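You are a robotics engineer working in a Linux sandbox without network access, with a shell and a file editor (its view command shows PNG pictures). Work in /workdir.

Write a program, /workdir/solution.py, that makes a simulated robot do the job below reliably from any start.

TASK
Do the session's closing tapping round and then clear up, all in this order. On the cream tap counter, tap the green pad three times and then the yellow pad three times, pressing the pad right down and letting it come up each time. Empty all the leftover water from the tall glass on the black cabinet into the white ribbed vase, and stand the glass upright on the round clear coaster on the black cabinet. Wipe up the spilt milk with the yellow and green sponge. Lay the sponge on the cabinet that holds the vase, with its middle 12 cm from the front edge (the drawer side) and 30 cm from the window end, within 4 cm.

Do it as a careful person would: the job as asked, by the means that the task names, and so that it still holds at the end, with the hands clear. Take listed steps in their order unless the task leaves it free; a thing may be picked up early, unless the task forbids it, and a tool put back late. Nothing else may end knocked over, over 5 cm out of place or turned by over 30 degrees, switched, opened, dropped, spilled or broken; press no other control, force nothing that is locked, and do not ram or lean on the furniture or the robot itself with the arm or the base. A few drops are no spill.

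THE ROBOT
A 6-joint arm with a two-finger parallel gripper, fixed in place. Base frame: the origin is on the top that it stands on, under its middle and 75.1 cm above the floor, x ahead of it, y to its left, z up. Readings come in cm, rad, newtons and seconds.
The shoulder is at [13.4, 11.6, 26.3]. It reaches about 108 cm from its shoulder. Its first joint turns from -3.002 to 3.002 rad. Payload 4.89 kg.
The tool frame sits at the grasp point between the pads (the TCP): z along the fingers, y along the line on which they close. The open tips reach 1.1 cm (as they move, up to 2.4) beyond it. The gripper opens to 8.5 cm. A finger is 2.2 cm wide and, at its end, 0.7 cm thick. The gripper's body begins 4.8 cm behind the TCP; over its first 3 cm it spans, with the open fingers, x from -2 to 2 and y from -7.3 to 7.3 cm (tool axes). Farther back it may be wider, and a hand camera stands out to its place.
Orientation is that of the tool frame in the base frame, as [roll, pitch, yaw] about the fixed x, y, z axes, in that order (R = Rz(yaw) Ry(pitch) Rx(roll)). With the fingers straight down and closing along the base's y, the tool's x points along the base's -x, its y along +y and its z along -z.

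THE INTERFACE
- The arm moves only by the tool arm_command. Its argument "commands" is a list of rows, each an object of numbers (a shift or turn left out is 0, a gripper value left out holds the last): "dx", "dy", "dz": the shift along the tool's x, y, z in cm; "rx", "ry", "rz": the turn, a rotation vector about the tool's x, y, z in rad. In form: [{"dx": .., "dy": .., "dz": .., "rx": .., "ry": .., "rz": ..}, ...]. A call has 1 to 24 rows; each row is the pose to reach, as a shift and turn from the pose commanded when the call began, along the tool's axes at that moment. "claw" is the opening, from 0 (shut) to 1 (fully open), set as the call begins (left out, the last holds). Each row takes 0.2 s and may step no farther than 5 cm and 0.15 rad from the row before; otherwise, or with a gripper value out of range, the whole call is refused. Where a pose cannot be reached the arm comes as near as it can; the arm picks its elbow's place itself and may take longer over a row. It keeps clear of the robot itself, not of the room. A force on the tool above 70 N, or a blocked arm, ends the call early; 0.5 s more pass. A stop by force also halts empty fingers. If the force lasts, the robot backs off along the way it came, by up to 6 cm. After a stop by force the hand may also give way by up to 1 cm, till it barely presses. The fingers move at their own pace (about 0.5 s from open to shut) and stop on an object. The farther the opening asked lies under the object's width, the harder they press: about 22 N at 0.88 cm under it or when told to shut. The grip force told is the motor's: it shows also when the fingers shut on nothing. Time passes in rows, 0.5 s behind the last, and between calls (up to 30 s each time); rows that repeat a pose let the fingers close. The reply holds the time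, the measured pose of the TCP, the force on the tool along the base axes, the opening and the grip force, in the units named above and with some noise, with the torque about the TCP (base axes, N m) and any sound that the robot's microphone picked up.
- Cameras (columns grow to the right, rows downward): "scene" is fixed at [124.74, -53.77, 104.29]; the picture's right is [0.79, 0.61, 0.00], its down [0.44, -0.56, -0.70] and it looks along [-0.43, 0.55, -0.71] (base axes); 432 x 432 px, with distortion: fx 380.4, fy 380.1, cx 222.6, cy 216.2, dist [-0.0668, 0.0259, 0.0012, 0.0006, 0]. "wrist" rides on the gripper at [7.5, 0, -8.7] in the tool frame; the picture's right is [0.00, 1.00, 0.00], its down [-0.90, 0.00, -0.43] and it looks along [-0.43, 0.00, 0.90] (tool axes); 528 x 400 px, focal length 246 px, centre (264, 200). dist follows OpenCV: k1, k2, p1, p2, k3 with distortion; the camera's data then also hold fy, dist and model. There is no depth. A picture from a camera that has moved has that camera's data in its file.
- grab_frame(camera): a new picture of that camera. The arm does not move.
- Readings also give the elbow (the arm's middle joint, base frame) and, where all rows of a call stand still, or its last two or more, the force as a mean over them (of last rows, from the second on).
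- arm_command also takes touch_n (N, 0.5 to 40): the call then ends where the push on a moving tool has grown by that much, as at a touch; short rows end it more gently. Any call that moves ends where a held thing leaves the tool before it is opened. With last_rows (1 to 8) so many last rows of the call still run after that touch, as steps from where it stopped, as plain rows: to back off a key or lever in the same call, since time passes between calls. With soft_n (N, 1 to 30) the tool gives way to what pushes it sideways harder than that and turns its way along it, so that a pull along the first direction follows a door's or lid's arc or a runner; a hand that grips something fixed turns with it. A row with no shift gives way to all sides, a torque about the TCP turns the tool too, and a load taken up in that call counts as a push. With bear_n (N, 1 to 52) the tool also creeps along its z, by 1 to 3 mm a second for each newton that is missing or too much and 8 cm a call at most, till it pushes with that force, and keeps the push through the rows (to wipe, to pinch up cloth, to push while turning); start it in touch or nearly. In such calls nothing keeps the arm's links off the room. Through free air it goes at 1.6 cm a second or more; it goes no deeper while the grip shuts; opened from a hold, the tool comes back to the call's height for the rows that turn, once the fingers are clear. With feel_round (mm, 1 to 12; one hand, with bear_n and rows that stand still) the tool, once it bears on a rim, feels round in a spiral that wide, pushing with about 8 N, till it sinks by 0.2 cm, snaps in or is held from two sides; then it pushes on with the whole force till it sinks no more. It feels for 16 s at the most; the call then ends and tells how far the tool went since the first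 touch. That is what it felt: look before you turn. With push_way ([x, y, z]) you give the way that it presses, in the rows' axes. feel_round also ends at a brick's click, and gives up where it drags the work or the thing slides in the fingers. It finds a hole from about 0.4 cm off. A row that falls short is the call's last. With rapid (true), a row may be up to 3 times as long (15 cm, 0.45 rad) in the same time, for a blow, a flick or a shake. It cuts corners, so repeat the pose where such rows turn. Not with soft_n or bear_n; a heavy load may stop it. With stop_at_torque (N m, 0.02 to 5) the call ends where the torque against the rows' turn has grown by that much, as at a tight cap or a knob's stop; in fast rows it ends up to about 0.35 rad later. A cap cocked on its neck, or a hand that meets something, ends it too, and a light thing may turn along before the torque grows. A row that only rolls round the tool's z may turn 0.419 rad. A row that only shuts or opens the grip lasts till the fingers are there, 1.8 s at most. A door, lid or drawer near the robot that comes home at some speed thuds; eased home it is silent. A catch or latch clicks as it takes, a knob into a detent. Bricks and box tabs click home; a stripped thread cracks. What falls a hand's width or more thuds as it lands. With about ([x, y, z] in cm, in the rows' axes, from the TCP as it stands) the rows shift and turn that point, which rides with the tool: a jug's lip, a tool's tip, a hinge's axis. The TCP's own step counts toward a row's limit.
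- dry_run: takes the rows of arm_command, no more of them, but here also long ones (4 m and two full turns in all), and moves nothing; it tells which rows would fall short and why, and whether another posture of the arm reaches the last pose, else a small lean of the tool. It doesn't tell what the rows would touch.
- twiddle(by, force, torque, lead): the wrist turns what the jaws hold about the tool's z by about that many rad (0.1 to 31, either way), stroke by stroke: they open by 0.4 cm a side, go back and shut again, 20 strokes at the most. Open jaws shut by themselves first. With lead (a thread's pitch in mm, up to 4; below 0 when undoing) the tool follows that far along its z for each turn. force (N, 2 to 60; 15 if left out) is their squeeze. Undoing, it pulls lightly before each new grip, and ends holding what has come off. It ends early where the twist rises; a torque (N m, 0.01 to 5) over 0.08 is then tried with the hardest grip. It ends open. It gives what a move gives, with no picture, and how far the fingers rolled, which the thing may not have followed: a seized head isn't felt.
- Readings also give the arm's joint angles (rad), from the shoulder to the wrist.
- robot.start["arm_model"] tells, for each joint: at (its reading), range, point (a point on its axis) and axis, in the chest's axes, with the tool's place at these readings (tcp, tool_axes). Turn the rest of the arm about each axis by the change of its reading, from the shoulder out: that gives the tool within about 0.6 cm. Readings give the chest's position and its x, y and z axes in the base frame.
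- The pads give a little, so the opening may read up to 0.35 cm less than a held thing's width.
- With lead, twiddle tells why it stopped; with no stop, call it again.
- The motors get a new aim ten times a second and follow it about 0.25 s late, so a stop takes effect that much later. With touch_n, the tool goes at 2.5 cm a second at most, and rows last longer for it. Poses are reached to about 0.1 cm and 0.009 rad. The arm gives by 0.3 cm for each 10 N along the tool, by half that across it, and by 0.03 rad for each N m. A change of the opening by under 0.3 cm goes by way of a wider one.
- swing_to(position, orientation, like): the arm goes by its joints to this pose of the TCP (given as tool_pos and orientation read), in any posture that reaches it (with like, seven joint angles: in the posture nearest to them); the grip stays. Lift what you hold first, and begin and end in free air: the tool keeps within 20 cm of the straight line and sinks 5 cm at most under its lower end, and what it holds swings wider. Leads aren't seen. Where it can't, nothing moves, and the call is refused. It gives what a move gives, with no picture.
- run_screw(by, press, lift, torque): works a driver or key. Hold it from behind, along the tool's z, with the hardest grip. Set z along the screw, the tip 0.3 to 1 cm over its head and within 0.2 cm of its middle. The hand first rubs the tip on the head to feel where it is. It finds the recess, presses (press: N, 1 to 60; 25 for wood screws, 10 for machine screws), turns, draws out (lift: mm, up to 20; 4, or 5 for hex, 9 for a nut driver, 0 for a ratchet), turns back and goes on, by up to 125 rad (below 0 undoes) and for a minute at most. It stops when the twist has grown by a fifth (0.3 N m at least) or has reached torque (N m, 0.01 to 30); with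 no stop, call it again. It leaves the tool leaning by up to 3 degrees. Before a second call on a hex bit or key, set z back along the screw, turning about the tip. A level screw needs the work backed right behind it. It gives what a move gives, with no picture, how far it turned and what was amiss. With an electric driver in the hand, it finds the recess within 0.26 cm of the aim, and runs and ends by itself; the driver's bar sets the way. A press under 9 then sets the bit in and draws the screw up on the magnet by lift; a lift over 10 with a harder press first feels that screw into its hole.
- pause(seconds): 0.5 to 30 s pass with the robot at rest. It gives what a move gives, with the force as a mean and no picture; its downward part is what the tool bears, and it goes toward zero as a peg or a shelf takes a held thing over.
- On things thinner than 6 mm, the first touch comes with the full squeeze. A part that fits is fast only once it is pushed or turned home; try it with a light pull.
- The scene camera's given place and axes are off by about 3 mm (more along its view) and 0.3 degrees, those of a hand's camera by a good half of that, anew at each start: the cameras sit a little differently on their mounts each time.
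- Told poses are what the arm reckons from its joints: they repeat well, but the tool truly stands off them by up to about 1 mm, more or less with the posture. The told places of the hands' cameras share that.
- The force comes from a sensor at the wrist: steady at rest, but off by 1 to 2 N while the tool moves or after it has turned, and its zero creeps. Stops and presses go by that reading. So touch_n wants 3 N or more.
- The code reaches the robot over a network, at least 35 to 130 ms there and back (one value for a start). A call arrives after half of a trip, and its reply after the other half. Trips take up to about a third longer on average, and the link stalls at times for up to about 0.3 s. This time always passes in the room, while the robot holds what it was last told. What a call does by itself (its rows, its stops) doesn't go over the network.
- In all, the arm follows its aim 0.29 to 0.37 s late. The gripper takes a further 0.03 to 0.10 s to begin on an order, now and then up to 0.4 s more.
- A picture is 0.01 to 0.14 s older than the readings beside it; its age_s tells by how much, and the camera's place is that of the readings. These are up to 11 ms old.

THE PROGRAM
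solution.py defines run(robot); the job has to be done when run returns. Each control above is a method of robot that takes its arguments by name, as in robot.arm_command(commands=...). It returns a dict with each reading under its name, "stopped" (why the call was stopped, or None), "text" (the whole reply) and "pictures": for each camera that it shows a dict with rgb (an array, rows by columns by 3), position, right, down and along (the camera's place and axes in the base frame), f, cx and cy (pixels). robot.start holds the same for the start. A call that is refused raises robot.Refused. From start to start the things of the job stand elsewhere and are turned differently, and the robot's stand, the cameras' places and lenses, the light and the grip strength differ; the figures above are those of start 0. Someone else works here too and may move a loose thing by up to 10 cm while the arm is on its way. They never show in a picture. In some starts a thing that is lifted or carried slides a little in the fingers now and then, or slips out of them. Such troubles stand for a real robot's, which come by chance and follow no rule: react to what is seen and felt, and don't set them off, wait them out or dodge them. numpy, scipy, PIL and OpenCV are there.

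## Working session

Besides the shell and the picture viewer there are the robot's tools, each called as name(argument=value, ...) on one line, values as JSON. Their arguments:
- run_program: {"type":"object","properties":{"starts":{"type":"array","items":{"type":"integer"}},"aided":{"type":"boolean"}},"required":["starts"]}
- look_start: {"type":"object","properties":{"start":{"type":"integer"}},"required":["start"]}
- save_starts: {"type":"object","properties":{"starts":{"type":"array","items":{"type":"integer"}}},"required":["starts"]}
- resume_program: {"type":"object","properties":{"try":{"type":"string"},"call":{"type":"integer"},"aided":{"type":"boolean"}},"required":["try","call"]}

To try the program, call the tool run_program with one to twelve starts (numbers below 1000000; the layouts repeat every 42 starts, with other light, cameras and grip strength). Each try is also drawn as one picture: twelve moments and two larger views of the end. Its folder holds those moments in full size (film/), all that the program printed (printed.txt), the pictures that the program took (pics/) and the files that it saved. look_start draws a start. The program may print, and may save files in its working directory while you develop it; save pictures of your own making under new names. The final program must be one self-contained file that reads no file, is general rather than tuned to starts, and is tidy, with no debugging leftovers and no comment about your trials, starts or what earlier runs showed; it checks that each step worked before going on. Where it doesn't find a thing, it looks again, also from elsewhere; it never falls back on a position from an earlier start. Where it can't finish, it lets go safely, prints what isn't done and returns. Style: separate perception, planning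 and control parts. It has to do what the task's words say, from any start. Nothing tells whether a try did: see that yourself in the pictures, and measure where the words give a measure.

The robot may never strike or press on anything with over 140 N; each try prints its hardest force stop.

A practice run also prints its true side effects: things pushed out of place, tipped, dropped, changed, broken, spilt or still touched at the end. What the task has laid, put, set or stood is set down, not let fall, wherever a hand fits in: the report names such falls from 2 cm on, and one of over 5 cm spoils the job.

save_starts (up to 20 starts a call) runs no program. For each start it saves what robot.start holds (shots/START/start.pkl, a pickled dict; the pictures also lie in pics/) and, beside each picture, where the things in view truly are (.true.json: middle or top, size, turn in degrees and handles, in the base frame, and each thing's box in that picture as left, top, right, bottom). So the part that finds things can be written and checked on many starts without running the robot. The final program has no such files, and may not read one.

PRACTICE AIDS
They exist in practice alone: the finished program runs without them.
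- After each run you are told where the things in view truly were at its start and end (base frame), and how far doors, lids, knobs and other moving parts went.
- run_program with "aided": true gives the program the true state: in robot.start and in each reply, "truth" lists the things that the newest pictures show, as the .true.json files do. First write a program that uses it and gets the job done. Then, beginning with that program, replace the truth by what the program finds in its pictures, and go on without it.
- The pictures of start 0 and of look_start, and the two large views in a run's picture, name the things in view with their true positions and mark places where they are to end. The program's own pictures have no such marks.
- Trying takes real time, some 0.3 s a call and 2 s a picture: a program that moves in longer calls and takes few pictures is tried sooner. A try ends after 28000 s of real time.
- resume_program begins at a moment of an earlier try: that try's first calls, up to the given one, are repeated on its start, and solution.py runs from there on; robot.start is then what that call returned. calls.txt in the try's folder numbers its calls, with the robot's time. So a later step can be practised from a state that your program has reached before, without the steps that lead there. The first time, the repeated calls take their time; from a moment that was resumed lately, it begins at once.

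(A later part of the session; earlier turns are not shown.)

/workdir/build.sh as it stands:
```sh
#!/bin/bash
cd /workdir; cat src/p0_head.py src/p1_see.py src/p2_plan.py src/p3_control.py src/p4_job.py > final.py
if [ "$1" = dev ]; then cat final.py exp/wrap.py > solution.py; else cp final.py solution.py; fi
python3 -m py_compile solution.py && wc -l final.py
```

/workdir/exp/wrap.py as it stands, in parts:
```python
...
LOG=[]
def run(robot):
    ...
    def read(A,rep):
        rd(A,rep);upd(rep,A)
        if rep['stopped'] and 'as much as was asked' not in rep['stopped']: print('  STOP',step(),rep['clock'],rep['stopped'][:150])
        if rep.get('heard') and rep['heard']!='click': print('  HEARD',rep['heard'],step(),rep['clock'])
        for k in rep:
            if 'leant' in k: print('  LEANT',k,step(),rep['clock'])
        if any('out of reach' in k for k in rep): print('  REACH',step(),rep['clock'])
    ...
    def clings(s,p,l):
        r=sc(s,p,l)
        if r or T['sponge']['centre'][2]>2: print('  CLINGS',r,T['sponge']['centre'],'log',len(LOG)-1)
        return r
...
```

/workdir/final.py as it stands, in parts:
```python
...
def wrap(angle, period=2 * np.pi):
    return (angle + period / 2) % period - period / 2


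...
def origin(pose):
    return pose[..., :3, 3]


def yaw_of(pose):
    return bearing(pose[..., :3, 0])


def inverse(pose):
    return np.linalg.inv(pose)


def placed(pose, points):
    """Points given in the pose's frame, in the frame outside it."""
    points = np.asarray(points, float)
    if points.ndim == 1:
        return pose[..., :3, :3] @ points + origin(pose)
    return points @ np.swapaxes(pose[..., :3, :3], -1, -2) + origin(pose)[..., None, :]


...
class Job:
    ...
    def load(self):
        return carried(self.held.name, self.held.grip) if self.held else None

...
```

View /workdir/runs/038_start17/film.png

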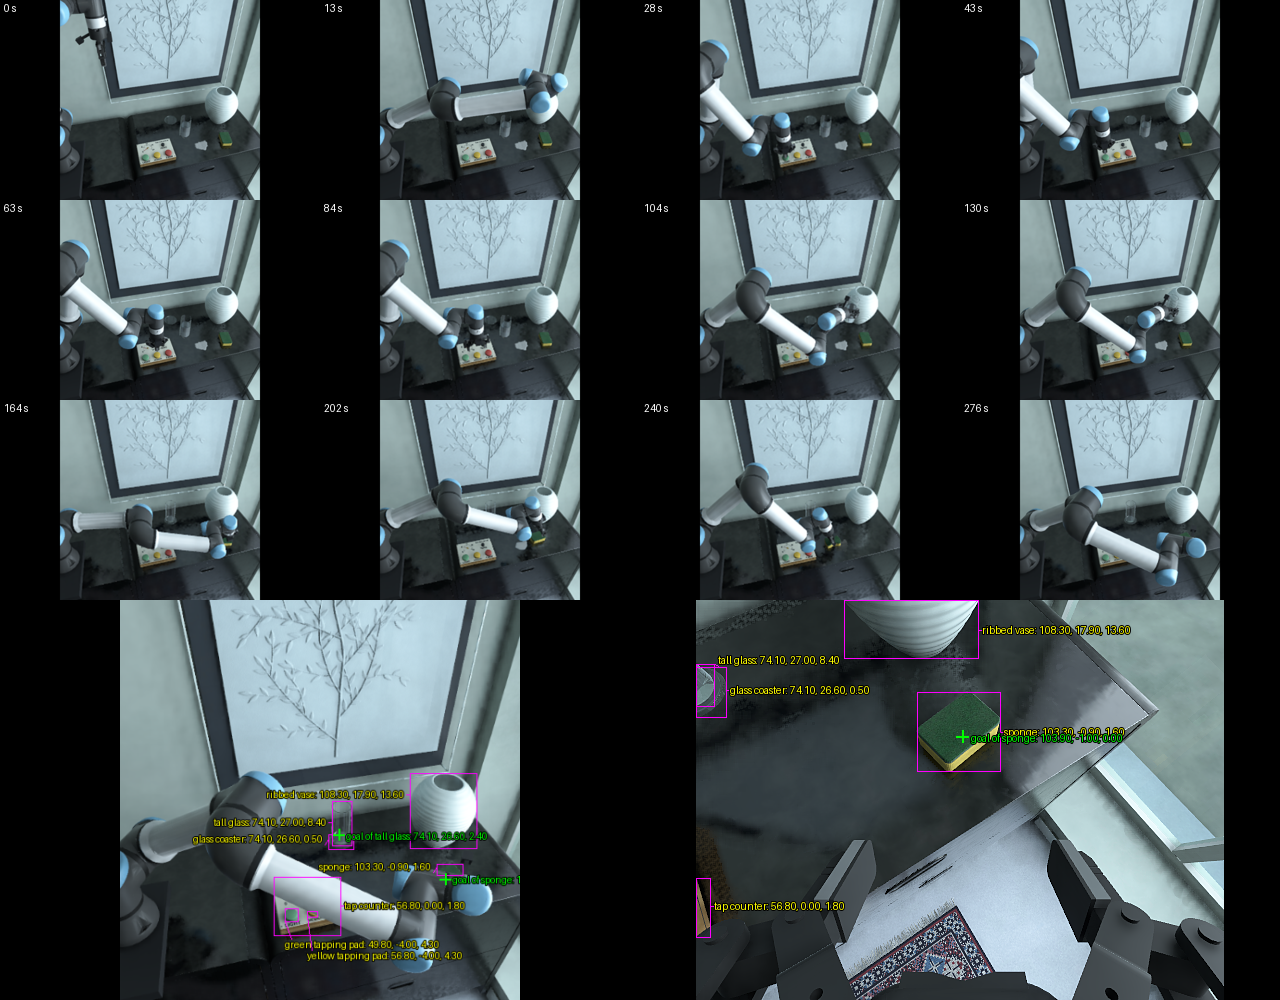

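```bash
cd /workdir; python3 - <<'E'
s=open('exp/wrap.py').read()
s=s.replace("if r or T['sponge']['centre'][2]>2: print('  CLINGS',r,T['sponge']['centre'],'log',len(LOG)-1)","c=T['sponge']['centre'] if 'sponge' in T else [0,0,0]\n        if r or c[2]>2: print('  CLINGS',r,c,'log',len(LOG)-1)")
open('exp/wrap.py','w').write(s)
E
./build.sh dev
```

```text
1544 final.py
```

run_program(starts=[1008,1109,1210,1311,1412,1513,1614,1715,1816,1917,2018,2119])

```text
start 1008: the program ran to its end; ended at 235 s after 136 calls; force stops 0; side effects: none; picture: runs/039_start1008/film.png
truly, at the start (base frame, cm): green tapping pad middle [45.9, -4.0, 4.3], slid to -0.0 (shut 0.0, open 0.6); yellow tapping pad middle [52.9, -4.0, 4.3], slid to -0.0 (shut 0.0, open 0.6); tall glass middle [86.4, 16.8, 7.9], turned -34.0 degrees; ribbed vase middle [104.4, 17.9, 13.6], turned 0.0 degrees; glass coaster middle [52.7, 23.7, 0.5], turned 66.0 degrees; sponge middle [103.0, -4.0, 1.6]; right cabinet top top [82.9, 13.0, 0.0], turned 0.0 degrees
truly, at the end (base frame, cm): green tapping pad middle [45.9, -4.0, 4.3], slid to -0.0 (shut 0.0, open 0.6); yellow tapping pad middle [52.9, -4.0, 4.3], slid to -0.0 (shut 0.0, open 0.6); tall glass middle [52.3, 24.2, 8.4], turned 46.0 degrees; ribbed vase middle [104.4, 17.9, 13.6], turned 0.0 degrees; sponge middle [98.7, -0.6, 1.6]; right cabinet top top [82.9, 13.0, 0.0], turned 0.0 degrees; red tapping pad middle [59.9, -4.0, 4.3], slid to -0.0 (shut 0.0, open 0.6); zero button middle [58.2, 2.8, 4.2], slid to -0.0 (shut 0.0, open 0.6)
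truly, parts that move: green tapping pad slides from 0 (shut) to 6 (open) mm: -0 at the start, -0 to 6 on the way, -0 at the end; yellow tapping pad slides from 0 (shut) to 6 (open) mm: -0 at the start, -0 to 6 on the way, -0 at the end; zero button slides from 0 (shut) to 6 (open) mm: -0 at the start, -0 to -0 on the way, -0 at the end; red tapping pad slides from 0 (shut) to 6 (open) mm: -0 at the start, -0 to -0 on the way, -0 at the end; counter pointer turns from 0 (shut) to 243 (open) degrees: 0 at the start, 0 to 72.9 on the way, 72.9 at the end; right cabinet upper drawer slides from 0 (shut) to 400 (open) mm: 0 at the start, 0 to 0 on the way, 0 at the end
  glass grip h 9.5 pitch 24
  tare 8.7 gap 3.74 sq 8.1 firm True
  tare 0.2 gap 3.74 sq 8.6 firm True
The job is done.

start 1109: the program ran to its end; ended at 255 s after 155 calls; force stops 0; side effects: none; picture: runs/039_start1109/film.png
truly, at the start (base frame, cm): green tapping pad middle [49.8, -4.0, 4.3], slid to -0.0 (shut 0.0, open 0.6); yellow tapping pad middle [56.8, -4.0, 4.3], slid to -0.0 (shut 0.0, open 0.6); tall glass middle [79.5, 10.4, 7.9], turned -47.0 degrees; ribbed vase middle [108.3, 17.9, 13.6], turned 0.0 degrees; glass coaster middle [74.1, 26.6, 0.5], turned 62.0 degrees; sponge middle [104.3, -1.1, 1.6]; right cabinet top top [87.9, 13.0, 0.0], turned 0.0 degrees
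truly, at the end (base frame, cm): green tapping pad middle [49.8, -4.0, 4.3], slid to -0.0 (shut 0.0, open 0.6); yellow tapping pad middle [56.8, -4.0, 4.3], slid to -0.0 (shut 0.0, open 0.6); tall glass middle [73.7, 26.9, 8.4], turned -37.0 degrees; ribbed vase middle [108.3, 17.9, 13.6], turned 0.0 degrees; glass coaster middle [74.1, 26.6, 0.5], turned 62.0 degrees; sponge middle [103.9, -0.5, 1.6]; right cabinet top top [87.9, 13.0, 0.0], turned 0.0 degrees; red tapping pad middle [63.8, -4.0, 4.3], slid to -0.0 (shut 0.0, open 0.6); zero button middle [62.1, 2.8, 4.2], slid to -0.0 (shut 0.0, open 0.6); tap counter middle [56.8, 0.0, 1.8], turned 0.0 degrees
truly, parts that move: green tapping pad slides from 0 (shut) to 6 (open) mm: -0 at the start, -0 to 6 on the way, -0 at the end; yellow tapping pad slides from 0 (shut) to 6 (open) mm: -0 at the start, -0 to 6 on the way, -0 at the end; zero button slides from 0 (shut) to 6 (open) mm: -0 at the start, -0 to -0 on the way, -0 at the end; red tapping pad slides from 0 (shut) to 6 (open) mm: -0 at the start, -0 to -0 on the way, -0 at the end; counter pointer turns from 0 (shut) to 243 (open) degrees: 0 at the start, 0 to 72.9 on the way, 72.9 at the end
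  glass grip h 9.7 pitch 18
  tare -0.3 gap 5.08 sq 4.1 firm False
  tare -0.1 gap 3.69 sq 8.6 firm True
  tare -0.0 gap 3.69 sq 8.2 firm True
The job is done.

start 1210: the program ran to its end; ended at 269 s after 156 calls; force stops 0; side effects: none; picture: runs/039_start1210/film.png
truly, at the start (base frame, cm): green tapping pad middle [51.5, -4.0, 4.3], slid to -0.0 (shut 0.0, open 0.6); yellow tapping pad middle [58.5, -4.0, 4.3], slid to -0.0 (shut 0.0, open 0.6); tall glass middle [79.6, 21.5, 7.9], turned 39.0 degrees; ribbed vase middle [109.9, 17.9, 13.6], turned 0.0 degrees; glass coaster middle [59.3, 16.4, 0.5], turned 61.0 degrees; sponge middle [105.9, -2.1, 1.6]; right cabinet top top [87.9, 13.0, 0.0], turned 0.0 degrees
truly, at the end (base frame, cm): green tapping pad middle [51.5, -4.0, 4.3], slid to -0.0 (shut 0.0, open 0.6); yellow tapping pad middle [58.5, -4.0, 4.3], slid to -0.0 (shut 0.0, open 0.6); tall glass middle [59.1, 16.7, 8.4], turned 69.0 degrees; ribbed vase middle [109.9, 17.9, 13.6], turned 0.0 degrees; glass coaster middle [59.3, 16.4, 0.5], turned 61.0 degrees; sponge middle [103.6, -0.6, 1.6]; right cabinet top top [87.9, 13.0, 0.0], turned 0.0 degrees; red tapping pad middle [65.5, -4.0, 4.3], slid to -0.0 (shut 0.0, open 0.6); zero button middle [63.8, 2.8, 4.2], slid to -0.0 (shut 0.0, open 0.6); tap counter middle [58.5, 0.0, 1.8], turned 0.0 degrees
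truly, parts that move: green tapping pad slides from 0 (shut) to 6 (open) mm: -0 at the start, -0 to 6 on the way, -0 at the end; yellow tapping pad slides from 0 (shut) to 6 (open) mm: -0 at the start, -0 to 6 on the way, -0 at the end; zero button slides from 0 (shut) to 6 (open) mm: -0 at the start, -0 to -0 on the way, -0 at the end; red tapping pad slides from 0 (shut) to 6 (open) mm: -0 at the start, -0 to -0 on the way, -0 at the end; counter pointer turns from 0 (shut) to 243 (open) degrees: 0 at the start, 0 to 72.9 on the way, 72.9 at the end; right cabinet upper drawer slides from 0 (shut) to 400 (open) mm: 0 at the start, 0 to 0 on the way, 0 at the end
  glass grip h 9.5 pitch 24
  tare 1.3 gap 4.92 sq 4.9 firm False
  tare -0.4 gap 3.84 sq 8.5 firm True
  tare -0.1 gap 3.8 sq 8.4 firm True
The job is done.

start 1311: the program ran to its end; ended at 241 s after 138 calls; force stops 0; side effects: none; picture: runs/039_start1311/film.png
truly, at the start (base frame, cm): green tapping pad middle [52.4, -4.0, 4.3], slid to -0.0 (shut 0.0, open 0.6); yellow tapping pad middle [59.4, -4.0, 4.3], slid to -0.0 (shut 0.0, open 0.6); tall glass middle [79.3, 23.4, 7.9], turned 176.0 degrees; ribbed vase middle [110.9, 17.9, 13.6], turned 0.0 degrees; glass coaster middle [51.3, 30.1, 0.5], turned 0.0 degrees; sponge middle [107.3, -3.4, 1.6]; right cabinet top top [82.9, 13.0, 0.0], turned 0.0 degrees
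truly, at the end (base frame, cm): green tapping pad middle [52.4, -4.0, 4.3], slid to -0.0 (shut 0.0, open 0.6); yellow tapping pad middle [59.4, -4.0, 4.3], slid to -0.0 (shut 0.0, open 0.6); tall glass middle [51.2, 30.2, 8.4], turned -148.0 degrees; ribbed vase middle [110.9, 17.9, 13.6], turned 0.0 degrees; sponge middle [98.6, -0.2, 1.6]; right cabinet top top [82.9, 13.0, 0.0], turned 0.0 degrees; red tapping pad middle [66.4, -4.0, 4.3], slid to -0.0 (shut 0.0, open 0.6); zero button middle [64.7, 2.8, 4.2], slid to -0.0 (shut 0.0, open 0.6); tap counter middle [59.4, 0.0, 1.8], turned 0.0 degrees
truly, parts that move: green tapping pad slides from 0 (shut) to 6 (open) mm: -0 at the start, -0 to 6 on the way, -0 at the end; yellow tapping pad slides from 0 (shut) to 6 (open) mm: -0 at the start, -0 to 6 on the way, -0 at the end; zero button slides from 0 (shut) to 6 (open) mm: -0 at the start, -0 to -0 on the way, -0 at the end; red tapping pad slides from 0 (shut) to 6 (open) mm: -0 at the start, -0 to -0 on the way, -0 at the end; counter pointer turns from 0 (shut) to 243 (open) degrees: 0 at the start, 0 to 72.9 on the way, 72.9 at the end; right cabinet upper drawer slides from 0 (shut) to 400 (open) mm: 0 at the start, 0 to 0 on the way, 0 at the end
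  glass grip h 9.5 pitch 18
  tare -2.7 gap 3.81 sq 8.0 firm True
  milk left None log 42
  tare 1.5 gap 3.81 sq 7.6 firm True
The job is done.

start 1412: the program ran to its end; ended at 239 s after 135 calls; force stops 0; side effects: none; picture: runs/039_start1412/film.png
truly, at the start (base frame, cm): green tapping pad middle [46.7, -9.0, 4.3], slid to -0.0 (shut 0.0, open 0.6); yellow tapping pad middle [53.7, -9.0, 4.3], slid to -0.0 (shut 0.0, open 0.6); tall glass middle [85.2, 17.6, 7.9], turned 103.0 degrees; ribbed vase middle [105.2, 12.9, 13.6], turned 0.0 degrees; glass coaster middle [71.5, 19.2, 0.5], turned 122.0 degrees; sponge middle [101.1, -7.7, 1.6]; right cabinet top top [77.9, 8.0, 0.0], turned 0.0 degrees
truly, at the end (base frame, cm): green tapping pad middle [46.7, -9.0, 4.3], slid to -0.0 (shut 0.0, open 0.6); yellow tapping pad middle [53.7, -9.0, 4.3], slid to -0.0 (shut 0.0, open 0.6); tall glass middle [71.2, 19.2, 8.4], turned 139.0 degrees; ribbed vase middle [105.2, 12.9, 13.6], turned 0.0 degrees; glass coaster middle [71.5, 19.2, 0.5], turned 122.0 degrees; sponge middle [94.1, -5.1, 1.6]; right cabinet top top [77.9, 8.0, 0.0], turned 0.0 degrees; red tapping pad middle [60.7, -9.0, 4.3], slid to -0.0 (shut 0.0, open 0.6); zero button middle [59.0, -2.2, 4.2], slid to -0.0 (shut 0.0, open 0.6); tap counter middle [53.7, -5.0, 1.8], turned 0.0 degrees
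truly, parts that move: green tapping pad slides from 0 (shut) to 6 (open) mm: -0 at the start, -0 to 6 on the way, -0 at the end; yellow tapping pad slides from 0 (shut) to 6 (open) mm: -0 at the start, -0 to 6 on the way, -0 at the end; zero button slides from 0 (shut) to 6 (open) mm: -0 at the start, -0 to -0 on the way, -0 at the end; red tapping pad slides from 0 (shut) to 6 (open) mm: -0 at the start, -0 to -0 on the way, -0 at the end; counter pointer turns from 0 (shut) to 243 (open) degrees: 0 at the start, 0 to 72.9 on the way, 72.9 at the end; right cabinet upper drawer slides from 0 (shut) to 400 (open) mm: 0 at the start, 0 to 0 on the way, 0 at the end
  glass grip h 9.5 pitch 18
  tare -0.5 gap 3.8 sq 7.8 firm True
  milk left None log 42
  tare 0.2 gap 3.8 sq 8.6 firm True
The job is done.

start 1513: the program ran to its end; ended at 281 s after 158 calls; force stops 0; side effects: none; picture: runs/039_start1513/film.png
truly, at the start (base frame, cm): green tapping pad middle [47.5, -9.0, 4.3], slid to -0.0 (shut 0.0, open 0.6); yellow tapping pad middle [54.5, -9.0, 4.3], slid to -0.0 (shut 0.0, open 0.6); tall glass middle [82.6, 4.9, 7.9], turned -176.0 degrees; ribbed vase middle [106.0, 12.9, 13.6], turned 0.0 degrees; glass coaster middle [70.5, 29.5, 0.5], turned -100.0 degrees; sponge middle [109.4, -8.5, 1.6]; right cabinet top top [77.9, 8.0, 0.0], turned 0.0 degrees
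truly, at the end (base frame, cm): yellow tapping pad middle [54.5, -9.0, 4.3], slid to -0.0 (shut 0.0, open 0.6); tall glass middle [70.2, 30.1, 8.4], turned -166.0 degrees; ribbed vase middle [106.0, 12.9, 13.6], turned 0.0 degrees; glass coaster middle [70.5, 29.5, 0.5], turned -100.0 degrees; sponge middle [94.0, -5.5, 1.6]; right cabinet top top [77.9, 8.0, 0.0], turned 0.0 degrees; red tapping pad middle [61.5, -9.0, 4.3], slid to -0.0 (shut 0.0, open 0.6); zero button middle [59.8, -2.2, 4.2], slid to -0.0 (shut 0.0, open 0.6); tap counter middle [54.5, -5.0, 1.8], turned 0.0 degrees
truly, parts that move: green tapping pad slides from 0 (shut) to 6 (open) mm: -0 at the start, -0 to 6 on the way, -0 at the end; yellow tapping pad slides from 0 (shut) to 6 (open) mm: -0 at the start, -0 to 6 on the way, -0 at the end; zero button slides from 0 (shut) to 6 (open) mm: -0 at the start, -0 to -0 on the way, -0 at the end; red tapping pad slides from 0 (shut) to 6 (open) mm: -0 at the start, -0 to -0 on the way, -0 at the end; counter pointer turns from 0 (shut) to 243 (open) degrees: 0 at the start, 0 to 72.9 on the way, 72.9 at the end; right cabinet upper drawer slides from 0 (shut) to 400 (open) mm: 0 at the start, 0 to 0 on the way, 0 at the end
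  glass grip h 9.5 pitch 18
  tare -4.4 gap 5.27 sq 4.2 firm False
  tare -3.5 gap 3.91 sq 8.0 firm True
  tare 0.3 gap 3.91 sq 8.3 firm True
The job is done.

start 1614: the program ran to its end; ended at 124 s after 83 calls; force stops 0; side effects: sponge was laid on the spill, not wiped over it; picture: runs/039_start1614/film.png
truly, at the start (base frame, cm): green tapping pad middle [45.5, -4.0, 4.3], slid to -0.0 (shut 0.0, open 0.6); yellow tapping pad middle [52.5, -4.0, 4.3], slid to -0.0 (shut 0.0, open 0.6); tall glass middle [69.6, 19.5, 7.9], turned -74.0 degrees; ribbed vase middle [104.0, 17.9, 13.6], turned 0.0 degrees; glass coaster middle [69.0, 33.4, 0.5], turned 172.0 degrees; sponge middle [102.5, 0.2, 1.6]; right cabinet top top [82.9, 13.0, 0.0], turned 0.0 degrees
truly, at the end (base frame, cm): green tapping pad middle [45.5, -4.0, 4.3], slid to -0.0 (shut 0.0, open 0.6); yellow tapping pad middle [52.5, -4.0, 4.3], slid to -0.0 (shut 0.0, open 0.6); tall glass middle [69.6, 19.5, 7.9], turned -74.0 degrees; ribbed vase middle [104.0, 17.9, 13.6], turned 0.0 degrees; glass coaster middle [69.0, 33.4, 0.5], turned 172.0 degrees; sponge middle [102.5, 0.2, 1.6]; right cabinet top top [82.9, 13.0, 0.0], turned 0.0 degrees
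truly, parts that move: green tapping pad slides from 0 (shut) to 6 (open) mm: -0 at the start, -0 to 6 on the way, -0 at the end; yellow tapping pad slides from 0 (shut) to 6 (open) mm: -0 at the start, -0 to 6 on the way, -0 at the end; red tapping pad slides from 0 (shut) to 6 (open) mm: -0 at the start, -0 to -0 on the way, -0 at the end; zero button slides from 0 (shut) to 6 (open) mm: -0 at the start, -0 to -0 on the way, -0 at the end; counter pointer turns from 0 (shut) to 243 (open) degrees: 0 at the start, 0 to 72.9 on the way, 72.9 at the end; right cabinet upper drawer slides from 0 (shut) to 400 (open) mm: 0 at the start, 0 to 0 on the way, 0 at the end
  SETBACK  85.8 Setback('there is no room to grip the glass') log 27
  SETBACK  93.8 Setback('there is no room to grip the glass') log 28
  SETBACK  102.0 Setback('there is no room to grip the glass') log 29
  SETBACK  110.0 Setback('there is no room to grip the glass') log 30
  SETBACK let_go 117.9 Setback('there is no room to grip the glass') log 31
Stopped: there is no room to grip the glass. Not done: empty the glass into the vase; stand the glass on the coaster; wipe up the milk; lay the sponge in its place.

start 1715: the program ran to its end; ended at 283 s after 165 calls; force stops 0; side effects: none; picture: runs/039_start1715/film.png
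truly, at the start (base frame, cm): green tapping pad middle [39.7, -9.0, 4.3], slid to -0.0 (shut 0.0, open 0.6); yellow tapping pad middle [46.7, -9.0, 4.3], slid to -0.0 (shut 0.0, open 0.6); tall glass middle [48.2, 11.8, 7.9], turned -16.0 degrees; ribbed vase middle [98.2, 12.9, 13.6], turned 0.0 degrees; glass coaster middle [38.4, 25.5, 0.5], turned -83.0 degrees; sponge middle [102.8, -7.9, 1.6]; right cabinet top top [77.9, 8.0, 0.0], turned 0.0 degrees
truly, at the end (base frame, cm): green tapping pad middle [39.7, -9.0, 4.3], slid to -0.0 (shut 0.0, open 0.6); yellow tapping pad middle [46.7, -9.0, 4.3], slid to -0.0 (shut 0.0, open 0.6); tall glass middle [38.2, 25.7, 8.4], turned 39.0 degrees; ribbed vase middle [98.2, 12.9, 13.6], turned 0.0 degrees; glass coaster middle [38.4, 25.5, 0.5], turned -83.0 degrees; sponge middle [91.4, -6.7, 1.6]; right cabinet top top [77.9, 8.0, 0.0], turned 0.0 degrees; red tapping pad middle [53.7, -9.0, 4.3], slid to -0.0 (shut 0.0, open 0.6)
truly, parts that move: green tapping pad slides from 0 (shut) to 6 (open) mm: -0 at the start, -0 to 6 on the way, -0 at the end; yellow tapping pad slides from 0 (shut) to 6 (open) mm: -0 at the start, -0 to 6 on the way, -0 at the end; zero button slides from 0 (shut) to 6 (open) mm: -0 at the start, -0 to -0 on the way, -0 at the end; red tapping pad slides from 0 (shut) to 6 (open) mm: -0 at the start, -0 to -0 on the way, -0 at the end; counter pointer turns from 0 (shut) to 243 (open) degrees: 0 at the start, 0 to 72.9 on the way, 72.9 at the end; right cabinet upper drawer slides from 0 (shut) to 400 (open) mm: 0 at the start, 0 to 0 on the way, 0 at the end
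  glass grip h 9.6 pitch 25
  TRACK vase empty_glass/approach seen True err 0.0 jump 2.6 log 32
  TRACK sponge wipe/take_sponge/approach seen True err 0.0 jump 2.3 log 44
  tare 3.8 gap 5.04 sq 5.6 firm False
  tare 3.0 gap 3.8 sq 8.9 firm True
  tare -0.3 gap 3.8 sq 8.3 firm True
The job is done.

start 1816: the program ran to its end; ended at 304 s after 159 calls; force stops 0; side effects: none; picture: runs/039_start1816/film.png
truly, at the start (base frame, cm): green tapping pad middle [52.6, -4.0, 4.3], slid to -0.0 (shut 0.0, open 0.6); yellow tapping pad middle [59.6, -4.0, 4.3], slid to -0.0 (shut 0.0, open 0.6); tall glass middle [71.9, 30.6, 7.9], turned 89.0 degrees; ribbed vase middle [111.1, 17.9, 13.6], turned 0.0 degrees; glass coaster middle [54.5, 19.4, 0.5], turned -14.0 degrees; sponge middle [108.8, -0.1, 1.6]; right cabinet top top [82.9, 13.0, 0.0], turned 0.0 degrees
truly, at the end (base frame, cm): green tapping pad middle [52.6, -4.0, 4.3], slid to -0.0 (shut 0.0, open 0.6); yellow tapping pad middle [59.6, -4.0, 4.3], slid to -0.0 (shut 0.0, open 0.6); tall glass middle [54.0, 19.4, 8.4], turned 119.0 degrees; ribbed vase middle [111.1, 17.9, 13.6], turned 0.0 degrees; sponge middle [98.5, -0.5, 1.6]; right cabinet top top [82.9, 13.0, 0.0], turned 0.0 degrees; red tapping pad middle [66.6, -4.0, 4.3], slid to -0.0 (shut 0.0, open 0.6); zero button middle [64.9, 2.8, 4.2], slid to -0.0 (shut 0.0, open 0.6); tap counter middle [59.6, 0.0, 1.8], turned 0.0 degrees
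truly, parts that move: green tapping pad slides from 0 (shut) to 6 (open) mm: -0 at the start, -0 to 6 on the way, -0 at the end; yellow tapping pad slides from 0 (shut) to 6 (open) mm: -0 at the start, -0 to 6 on the way, -0 at the end; zero button slides from 0 (shut) to 6 (open) mm: -0 at the start, -0 to -0 on the way, -0 at the end; red tapping pad slides from 0 (shut) to 6 (open) mm: -0 at the start, -0 to -0 on the way, -0 at the end; counter pointer turns from 0 (shut) to 243 (open) degrees: 0 at the start, 0 to 72.9 on the way, 72.9 at the end; right cabinet upper drawer slides from 0 (shut) to 400 (open) mm: 0 at the start, 0 to 0 on the way, 0 at the end
  glass grip h 9.5 pitch 18
  tare -0.7 gap 5.04 sq 4.0 firm False
  tare -0.9 gap 3.76 sq 8.8 firm True
  tare 0.7 gap 3.76 sq 8.5 firm True
The job is done.

start 1917: the program ran to its end; ended at 233 s after 135 calls; force stops 0; side effects: none; picture: runs/039_start1917/film.png
truly, at the start (base frame, cm): green tapping pad middle [44.9, -4.0, 4.3], slid to -0.0 (shut 0.0, open 0.6); yellow tapping pad middle [51.9, -4.0, 4.3], slid to -0.0 (shut 0.0, open 0.6); tall glass middle [81.2, 18.6, 7.9], turned -174.0 degrees; ribbed vase middle [101.8, 19.0, 13.6], turned 97.0 degrees; glass coaster middle [55.6, 35.1, 0.5], turned 15.0 degrees; sponge middle [99.0, -1.2, 1.6]; right cabinet top top [82.9, 13.0, 0.0], turned 0.0 degrees
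truly, at the end (base frame, cm): green tapping pad middle [44.9, -4.0, 4.3], slid to -0.0 (shut 0.0, open 0.6); yellow tapping pad middle [51.9, -4.0, 4.3], slid to -0.0 (shut 0.0, open 0.6); tall glass middle [55.5, 35.4, 8.4], turned -162.0 degrees; ribbed vase middle [101.8, 19.0, 13.6], turned 97.0 degrees; sponge middle [98.8, -0.6, 1.6]; right cabinet top top [82.9, 13.0, 0.0], turned 0.0 degrees; red tapping pad middle [58.9, -4.0, 4.3], slid to -0.0 (shut 0.0, open 0.6); zero button middle [57.2, 2.8, 4.2], slid to -0.0 (shut 0.0, open 0.6)
truly, parts that move: green tapping pad slides from 0 (shut) to 6 (open) mm: -0 at the start, -0 to 6 on the way, -0 at the end; yellow tapping pad slides from 0 (shut) to 6 (open) mm: -0 at the start, -0 to 6 on the way, -0 at the end; red tapping pad slides from 0 (shut) to 6 (open) mm: -0 at the start, -0 to -0 on the way, -0 at the end; zero button slides from 0 (shut) to 6 (open) mm: -0 at the start, -0 to -0 on the way, -0 at the end; counter pointer turns from 0 (shut) to 243 (open) degrees: 0 at the start, 0 to 72.9 on the way, 72.9 at the end; right cabinet upper drawer slides from 0 (shut) to 400 (open) mm: 0 at the start, 0 to 0 on the way, 0 at the end
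  glass grip h 9.7 pitch 18
  tare 4.3 gap 3.81 sq 8.7 firm True
  tare 0.4 gap 3.81 sq 8.3 firm True
The job is done.

start 2018: the program ran to its end; ended at 255 s after 138 calls; force stops 0; side effects: none; picture: runs/039_start2018/film.png
truly, at the start (base frame, cm): green tapping pad middle [45.8, -4.0, 4.3], slid to -0.0 (shut 0.0, open 0.6); yellow tapping pad middle [52.8, -4.0, 4.3], slid to -0.0 (shut 0.0, open 0.6); tall glass middle [83.9, 20.6, 7.9], turned -56.0 degrees; ribbed vase middle [104.2, 17.9, 13.6], turned 0.0 degrees; glass coaster middle [51.1, 29.5, 0.5], turned 25.0 degrees; sponge middle [101.0, 0.9, 1.6]; right cabinet top top [82.9, 13.0, 0.0], turned 0.0 degrees
truly, at the end (base frame, cm): tall glass middle [50.7, 29.5, 8.4], turned -6.0 degrees; ribbed vase middle [104.2, 17.9, 13.6], turned 0.0 degrees; sponge middle [97.9, -0.3, 1.6]; right cabinet top top [82.9, 13.0, 0.0], turned 0.0 degrees
truly, parts that move: green tapping pad slides from 0 (shut) to 6 (open) mm: -0 at the start, -0 to 6 on the way, -0 at the end; yellow tapping pad slides from 0 (shut) to 6 (open) mm: -0 at the start, -0 to 6 on the way, -0 at the end; zero button slides from 0 (shut) to 6 (open) mm: -0 at the start, -0 to -0 on the way, -0 at the end; red tapping pad slides from 0 (shut) to 6 (open) mm: -0 at the start, -0 to -0 on the way, -0 at the end; counter pointer turns from 0 (shut) to 243 (open) degrees: 0 at the start, 0 to 72.9 on the way, 72.9 at the end; right cabinet upper drawer slides from 0 (shut) to 400 (open) mm: 0 at the start, 0 to 0 on the way, 0 at the end
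  glass grip h 9.5 pitch 24
  tare -8.8 gap 3.72 sq 8.1 firm True
  tare 9.0 gap 3.72 sq 8.4 firm True
The job is done.

start 2119: the program ran to its end; ended at 269 s after 155 calls; force stops 0; side effects: none; picture: runs/039_start2119/film.png
truly, at the start (base frame, cm): green tapping pad middle [20.5, -33.2, 4.2], slid to -0.0 (shut 0.0, open 0.6); yellow tapping pad middle [25.4, -38.2, 4.2], slid to -0.0 (shut 0.0, open 0.6); tall glass middle [54.4, -36.0, 7.9], turned -24.0 degrees; ribbed vase middle [82.0, -63.5, 13.6], turned 131.0 degrees; glass coaster middle [62.2, -27.6, 0.5], turned -30.0 degrees; sponge middle [70.1, -81.4, 1.6]; right cabinet top top [60.7, -49.4, 0.0], turned -45.0 degrees
truly, at the end (base frame, cm): green tapping pad middle [20.5, -33.2, 4.2], slid to -0.0 (shut 0.0, open 0.6); yellow tapping pad middle [25.4, -38.2, 4.2], slid to -0.0 (shut 0.0, open 0.6); tall glass middle [62.1, -27.7, 8.4], turned -29.0 degrees; ribbed vase middle [82.0, -63.5, 13.6], turned 131.0 degrees; glass coaster middle [62.2, -27.6, 0.5], turned -30.0 degrees; sponge middle [62.3, -69.7, 1.6]; right cabinet top top [60.7, -49.4, 0.0], turned -45.0 degrees; red tapping pad middle [30.4, -43.1, 4.3], slid to -0.0 (shut 0.0, open 0.6); zero button middle [34.0, -37.1, 4.2], slid to -0.0 (shut 0.0, open 0.6)
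truly, parts that move: green tapping pad slides from 0 (shut) to 6 (open) mm: -0 at the start, -0 to 6 on the way, -0 at the end; yellow tapping pad slides from 0 (shut) to 6 (open) mm: -0 at the start, -0 to 6 on the way, -0 at the end; zero button slides from 0 (shut) to 6 (open) mm: -0 at the start, -0 to -0 on the way, -0 at the end; red tapping pad slides from 0 (shut) to 6 (open) mm: -0 at the start, -0 to -0 on the way, -0 at the end; counter pointer turns from 0 (shut) to 243 (open) degrees: 0 at the start, 0 to 72.9 on the way, 72.9 at the end; right cabinet upper drawer slides from 0 (shut) to 400 (open) mm: 0 at the start, 0 to 0 on the way, 0 at the end
  glass grip h 9.5 pitch 24
  tare -0.2 gap 4.96 sq 3.7 firm False
  tare -0.3 gap 3.72 sq 8.4 firm True
  tare 0.3 gap 3.72 sq 8.1 firm True
The job is done.
```

```bash
cd /workdir; cat dev.py; cat > tmp/q.py <<'E'
from dev import *
import pickle
for r in ['039_start1614','038_start60']:
    L=pickle.load(open(f'runs/{r}/log.pkl','rb'))
    l=L[27]
    lay=l['layout']
    print(r,l['tag'],origin(lay['cabinet']).round(2),np.degrees(yaw_of(lay['cabinet'])).round(2),{k:origin(v).round(1).tolist() for k,v in lay['things'].items()})
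    print({k:placed(inverse(lay['cabinet']),origin(v)).round(1).tolist() for k,v in lay['things'].items()})
E
./py tmp/q.py
```

```text
import numpy as np,truth,geo,logs,cv2,time
exec(''.join(open(f'/workdir/src/{f}').read() for f in ('p0_head.py','p1_see.py','p2_plan.py','p3_control.py','p4_job.py')))
def true_cab(i):
    c,R=geo.cab(i);return stance(c,np.arctan2(R[1,0],R[0,0]))@shift([46,-25.7,0])
def true_poses(T):
    g=lambda n:flat(np.array(T[n]['centre']));o={}
    if 'yellow tapping pad' in T: o['counter']=stance(g('yellow tapping pad'),bearing(g('yellow tapping pad')-g('green tapping pad')))@shift([0,4,0])
    for n,k in (('vase','ribbed vase'),('glass','tall glass'),('coaster','glass coaster')):
        if k in T: o[n]=shift(g(k))
    if 'sponge' in T:
        k=np.array(T['sponge']['corners'])[:,:2];o['sponge']=stance(g('sponge'),bearing(max([k[1]-k[0],k[2]-k[1]],key=np.linalg.norm)))
    return o
BALL=unit(np.array([p for p in itertools.product((-1.,0,1),repeat=3) if any(p)]))
def arm_bodies(K,pose):
    j=K.solve(pose)[0];out=[]
    for c,r in K.spheres(j)+[(placed(pose,np.vstack([HAND,FINGERTIPS])[:,:3]),np.vstack([HAND,FINGERTIPS])[:,3])]:
        out+=[a+(b+0.8)*BALL for a,b in zip(c,r)]
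    return out
def pic(l,K):
    p=Picture(l['cam'])
    return p.without_fingers(l['gap']) if l['name']=='wrist' else p.without(arm_bodies(K,l['pose']))
def start_pics(i):
    s=truth.start(i);K=Kinematics(s);pose=shift(s['tool_pos']);pose[:3,:3]=Rotation.from_euler('xyz',s['orientation']).as_matrix()
    return [pic(dict(cam=s['pictures'][n],name=n,gap=8.5,pose=pose),K) for n in('scene','wrist')]
def err(pose,true,period=2*np.pi):
    d=inverse(true)@pose;return np.r_[origin(d)[:2],np.degrees(wrap(yaw_of(d),period))].round(1)
039_start1614 empty_glass/take_glass/take_glass/approach [127.85 -12.38   0.  ] -0.39 {'vase': [102.5, 35.1, 0.0], 'counter': [52.3, -0.3, 0.0], 'sponge': [102.3, 0.3, 0.0], 'glass': [69.6, 19.0, 0.0], 'coaster': [68.9, 33.1, 0.0]}
{'vase': [-25.6, 47.3, 0.0], 'counter': [-75.6, 11.6, 0.0], 'sponge': [-25.7, 12.5, 0.0], 'glass': [-58.4, 30.9, 0.0], 'coaster': [-59.2, 45.1, 0.0]}
038_start60 empty_glass/take_glass/take_glass/approach [128.37 -12.09   0.  ] -0.04 {'vase': [103.8, 18.3, 0.0], 'counter': [52.6, 0.0, 0.0], 'sponge': [102.2, 0.6, 0.0], 'glass': [69.5, 20.1, 0.0], 'coaster': [69.1, 34.1, 0.0]}
{'vase': [-24.6, 30.3, 0.0], 'counter': [-75.7, 12.1, 0.0], 'sponge': [-26.2, 12.6, 0.0], 'glass': [-58.9, 32.2, 0.0], 'coaster': [-59.3, 46.1, 0.0]}
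```

```bash
cd /workdir; cat > tmp/q.py <<'E'
from dev import *
import pickle
L=pickle.load(open(f'runs/039_start1614/log.pkl','rb'))
for i,l in enumerate(L[:12]):
    lay=l['layout']
    print(i,l['tag'],l['name'],{k:origin(v).round(1).tolist() for k,v in lay['things'].items() if k=='vase'})
E
./py tmp/q.py; cat showlog.py; ./py showlog.py 039_start1614 4 0 1 2 3 4 5 6 7
```

```text
0 survey/survey scene {}
1 survey/survey wrist {}
2 survey/survey wrist {'vase': [104.2, 18.6, 0.0]}
3 survey/survey scene {'vase': [104.2, 18.6, 0.0]}
4 survey/survey wrist {'vase': [104.2, 18.6, 0.0]}
5 survey/survey scene {'vase': [104.2, 18.6, 0.0]}
6 survey/survey wrist {'vase': [104.2, 18.6, 0.0]}
7 survey/survey scene {'vase': [104.2, 18.6, 0.0]}
8 tap/approach scene {'vase': [102.5, 35.1, 0.0]}
9 tap/approach wrist {'vase': [102.5, 35.1, 0.0]}
10 tap wrist {'vase': [102.5, 35.1, 0.0]}
11 tap/approach scene {'vase': [102.5, 35.1, 0.0]}
import pickle,sys,cv2,mont
LOG=pickle.load(open(f'runs/{sys.argv[1]}/log.pkl','rb'))
if len(sys.argv)==2: print([(i,l['tag']) for i,l in enumerate(LOG)])
else:
    ims=[]
    for i in map(int,sys.argv[3:]):
        im=LOG[i]['cam']['rgb'][...,::-1].copy();cv2.putText(im,f"{i} {LOG[i]['tag']}",(5,15),0,0.5,(0,255,255),1);ims.append(im)
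    cv2.imwrite('tmp/a.png',mont.mont(ims,int(sys.argv[2])))
```

View /workdir/tmp/a.png

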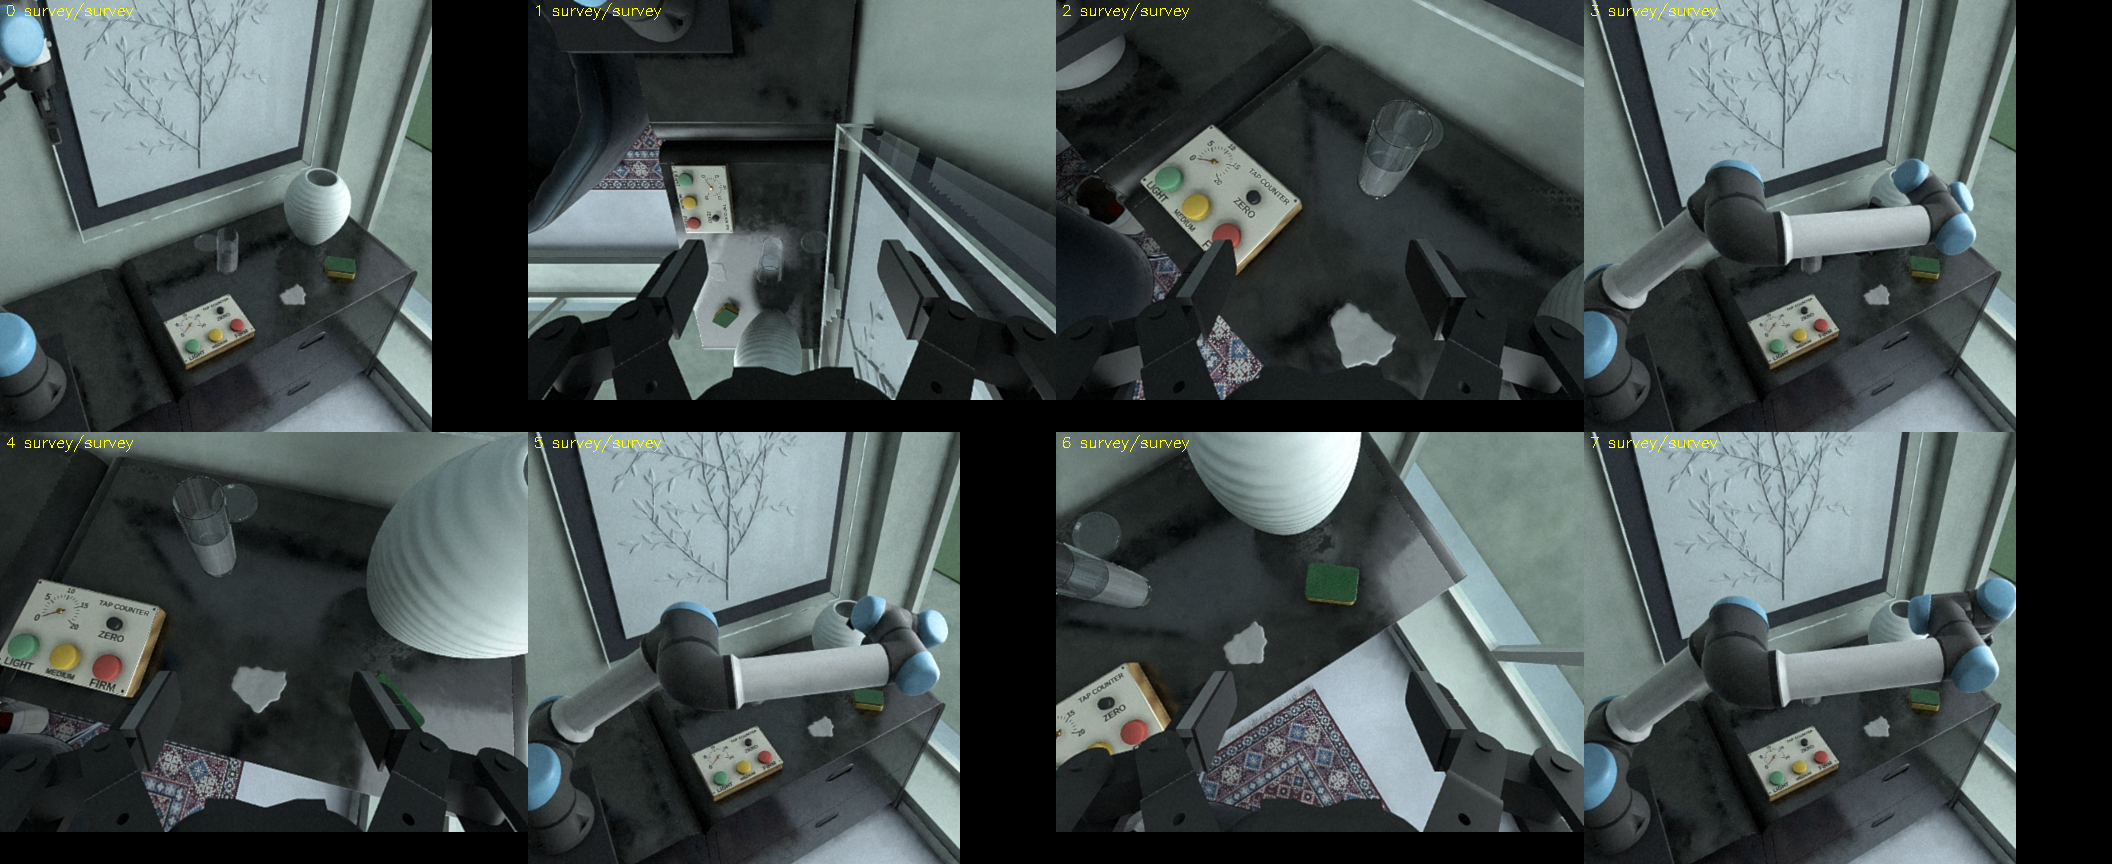

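```bash
cd /workdir; cat truth.py geo.py logs.py; ls shots | tr '\n' ' '; ls runs/*/log.pkl | wc -l; ls runs/*/log.pkl | sed 's/_start.*//' | uniq -c
```

```text
import pickle,json,numpy as np
def load(i):
    T={}
    for j in (i,i%42,i%42+42):
        try:
            for c in ('wrist','scene'):
                for t in json.load(open(f'/workdir/shots/{j}/pics/000_{c}.true.json'))['things']: T.setdefault(t['name'],t)
        except FileNotFoundError: pass
    return T
def start(i): return pickle.load(open(f'/workdir/shots/{i}/start.pkl','rb'))
if __name__=='__main__':
  for i in range(42):
    T=load(i)
    if 'right cabinet top' not in T: print(i,'no cab');continue
    c=T['right cabinet top'];a=np.radians(c['yaw']);R=np.array([[np.cos(a),-np.sin(a)],[np.sin(a),np.cos(a)]])
    f=lambda p:np.round((np.array(p[:2])-c['top'][:2])@R,1).tolist()
    k=np.array(T['sponge']['corners'])[:,:2];e=[k[1]-k[0],k[2]-k[1]];L=[np.linalg.norm(x) for x in e];d=e[int(np.argmax(L))]
    yaw=(np.degrees(np.arctan2(d[1],d[0])-a)+90)%180-90
    print(i,'base',f([6,0]),'G',f(T['green tapping pad']['centre']),'gl',f(T['tall glass']['centre']),'co',f(T['glass coaster']['centre']),'v',f(T['ribbed vase']['centre']),'sp',f(T['sponge']['centre']),np.round(L,1),round(yaw),'| r_v %.1f r_sp %.1f'%tuple(np.hypot(T[n]['centre'][0]-6,T[n]['centre'][1]) for n in ('ribbed vase','sponge')))
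import numpy as np,cv2,truth
def project(cam,P):
    d=np.asarray(P,float)-cam['position'];z=d@cam['along'];x=d@cam['right']/z;y=d@cam['down']/z
    if 'dist' in cam and cam['dist'] is not None:
        k1,k2,p1,p2,k3=cam['dist'];r=x*x+y*y;k=1+r*(k1+r*(k2+r*k3))
        x,y=x*k+2*p1*x*y+p2*(r+2*x*x),y*k+p1*(r+2*y*y)+2*p2*x*y
    return np.stack([cam['cx']+cam['f']*x,cam['cy']+cam.get('fy',cam['f'])*y],-1)
def cab(i):
    T=truth.load(i)
    if 'right cabinet top' in T: c=T['right cabinet top']
    else: c={'top':[{14:82.9,40:82.9}[i%42],13,0],'yaw':0}
    a=np.radians(c['yaw'])
    return np.array(c['top'],float),np.array([[np.cos(a),-np.sin(a),0],[np.sin(a),np.cos(a),0],[0,0,1]])
def warp(cam,P):
    uv=project(cam,P).astype(np.float32)
    return cv2.remap(np.ascontiguousarray(cam['rgb'][...,::-1]),uv[...,0],uv[...,1],cv2.INTER_CUBIC)
import pickle,glob,re,numpy as np,cv2,mont,sys
def runs(pattern='*'):
    return sorted(glob.glob(f'/workdir/runs/{pattern}/log.pkl'),key=lambda p:[int(x) for x in re.findall(r'\d+',p)])
def load(p): return pickle.load(open(p,'rb'))
def name(p): return p.split('/')[-2]
def pick(L,tag,cam='wrist'): return [l for l in L if l['tag']==tag and l.get('name','wrist')==cam]
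if __name__=='__main__':
    pat,n,scale=sys.argv[1],int(sys.argv[2]),float(sys.argv[3]);ims=[]
    for p in runs(pat):
        L=load(p)
        for t in sys.argv[4:]:
            tag,_,cam=t.partition(':')
            for l in pick(L,tag,cam or 'wrist')[:1]:
                im=cv2.resize(l['cam']['rgb'][...,::-1],None,fx=scale,fy=scale,interpolation=cv2.INTER_AREA);cv2.putText(im,f"{name(p)} {tag}",(5,15),0,0.5,(0,255,255),1);ims.append(im)
    cv2.imwrite('tmp/a.png',mont.mont(ims,n))
0 1 10 11 12 13 14 15 16 17 18 19 2 20 21 22 23 24 25 26 27 28 29 3 30 31 32 33 34 35 36 37 38 39 4 40 41 42 43 44 45 46 47 48 49 5 50 51 52 53 54 55 56 57 58 59 6 7 8 9 64
      1 runs/008
      1 runs/009
      1 runs/010
      1 runs/011
      6 runs/012
      3 runs/013
      8 runs/014
      9 runs/019
     12 runs/032
     10 runs/038
     12 runs/039
```

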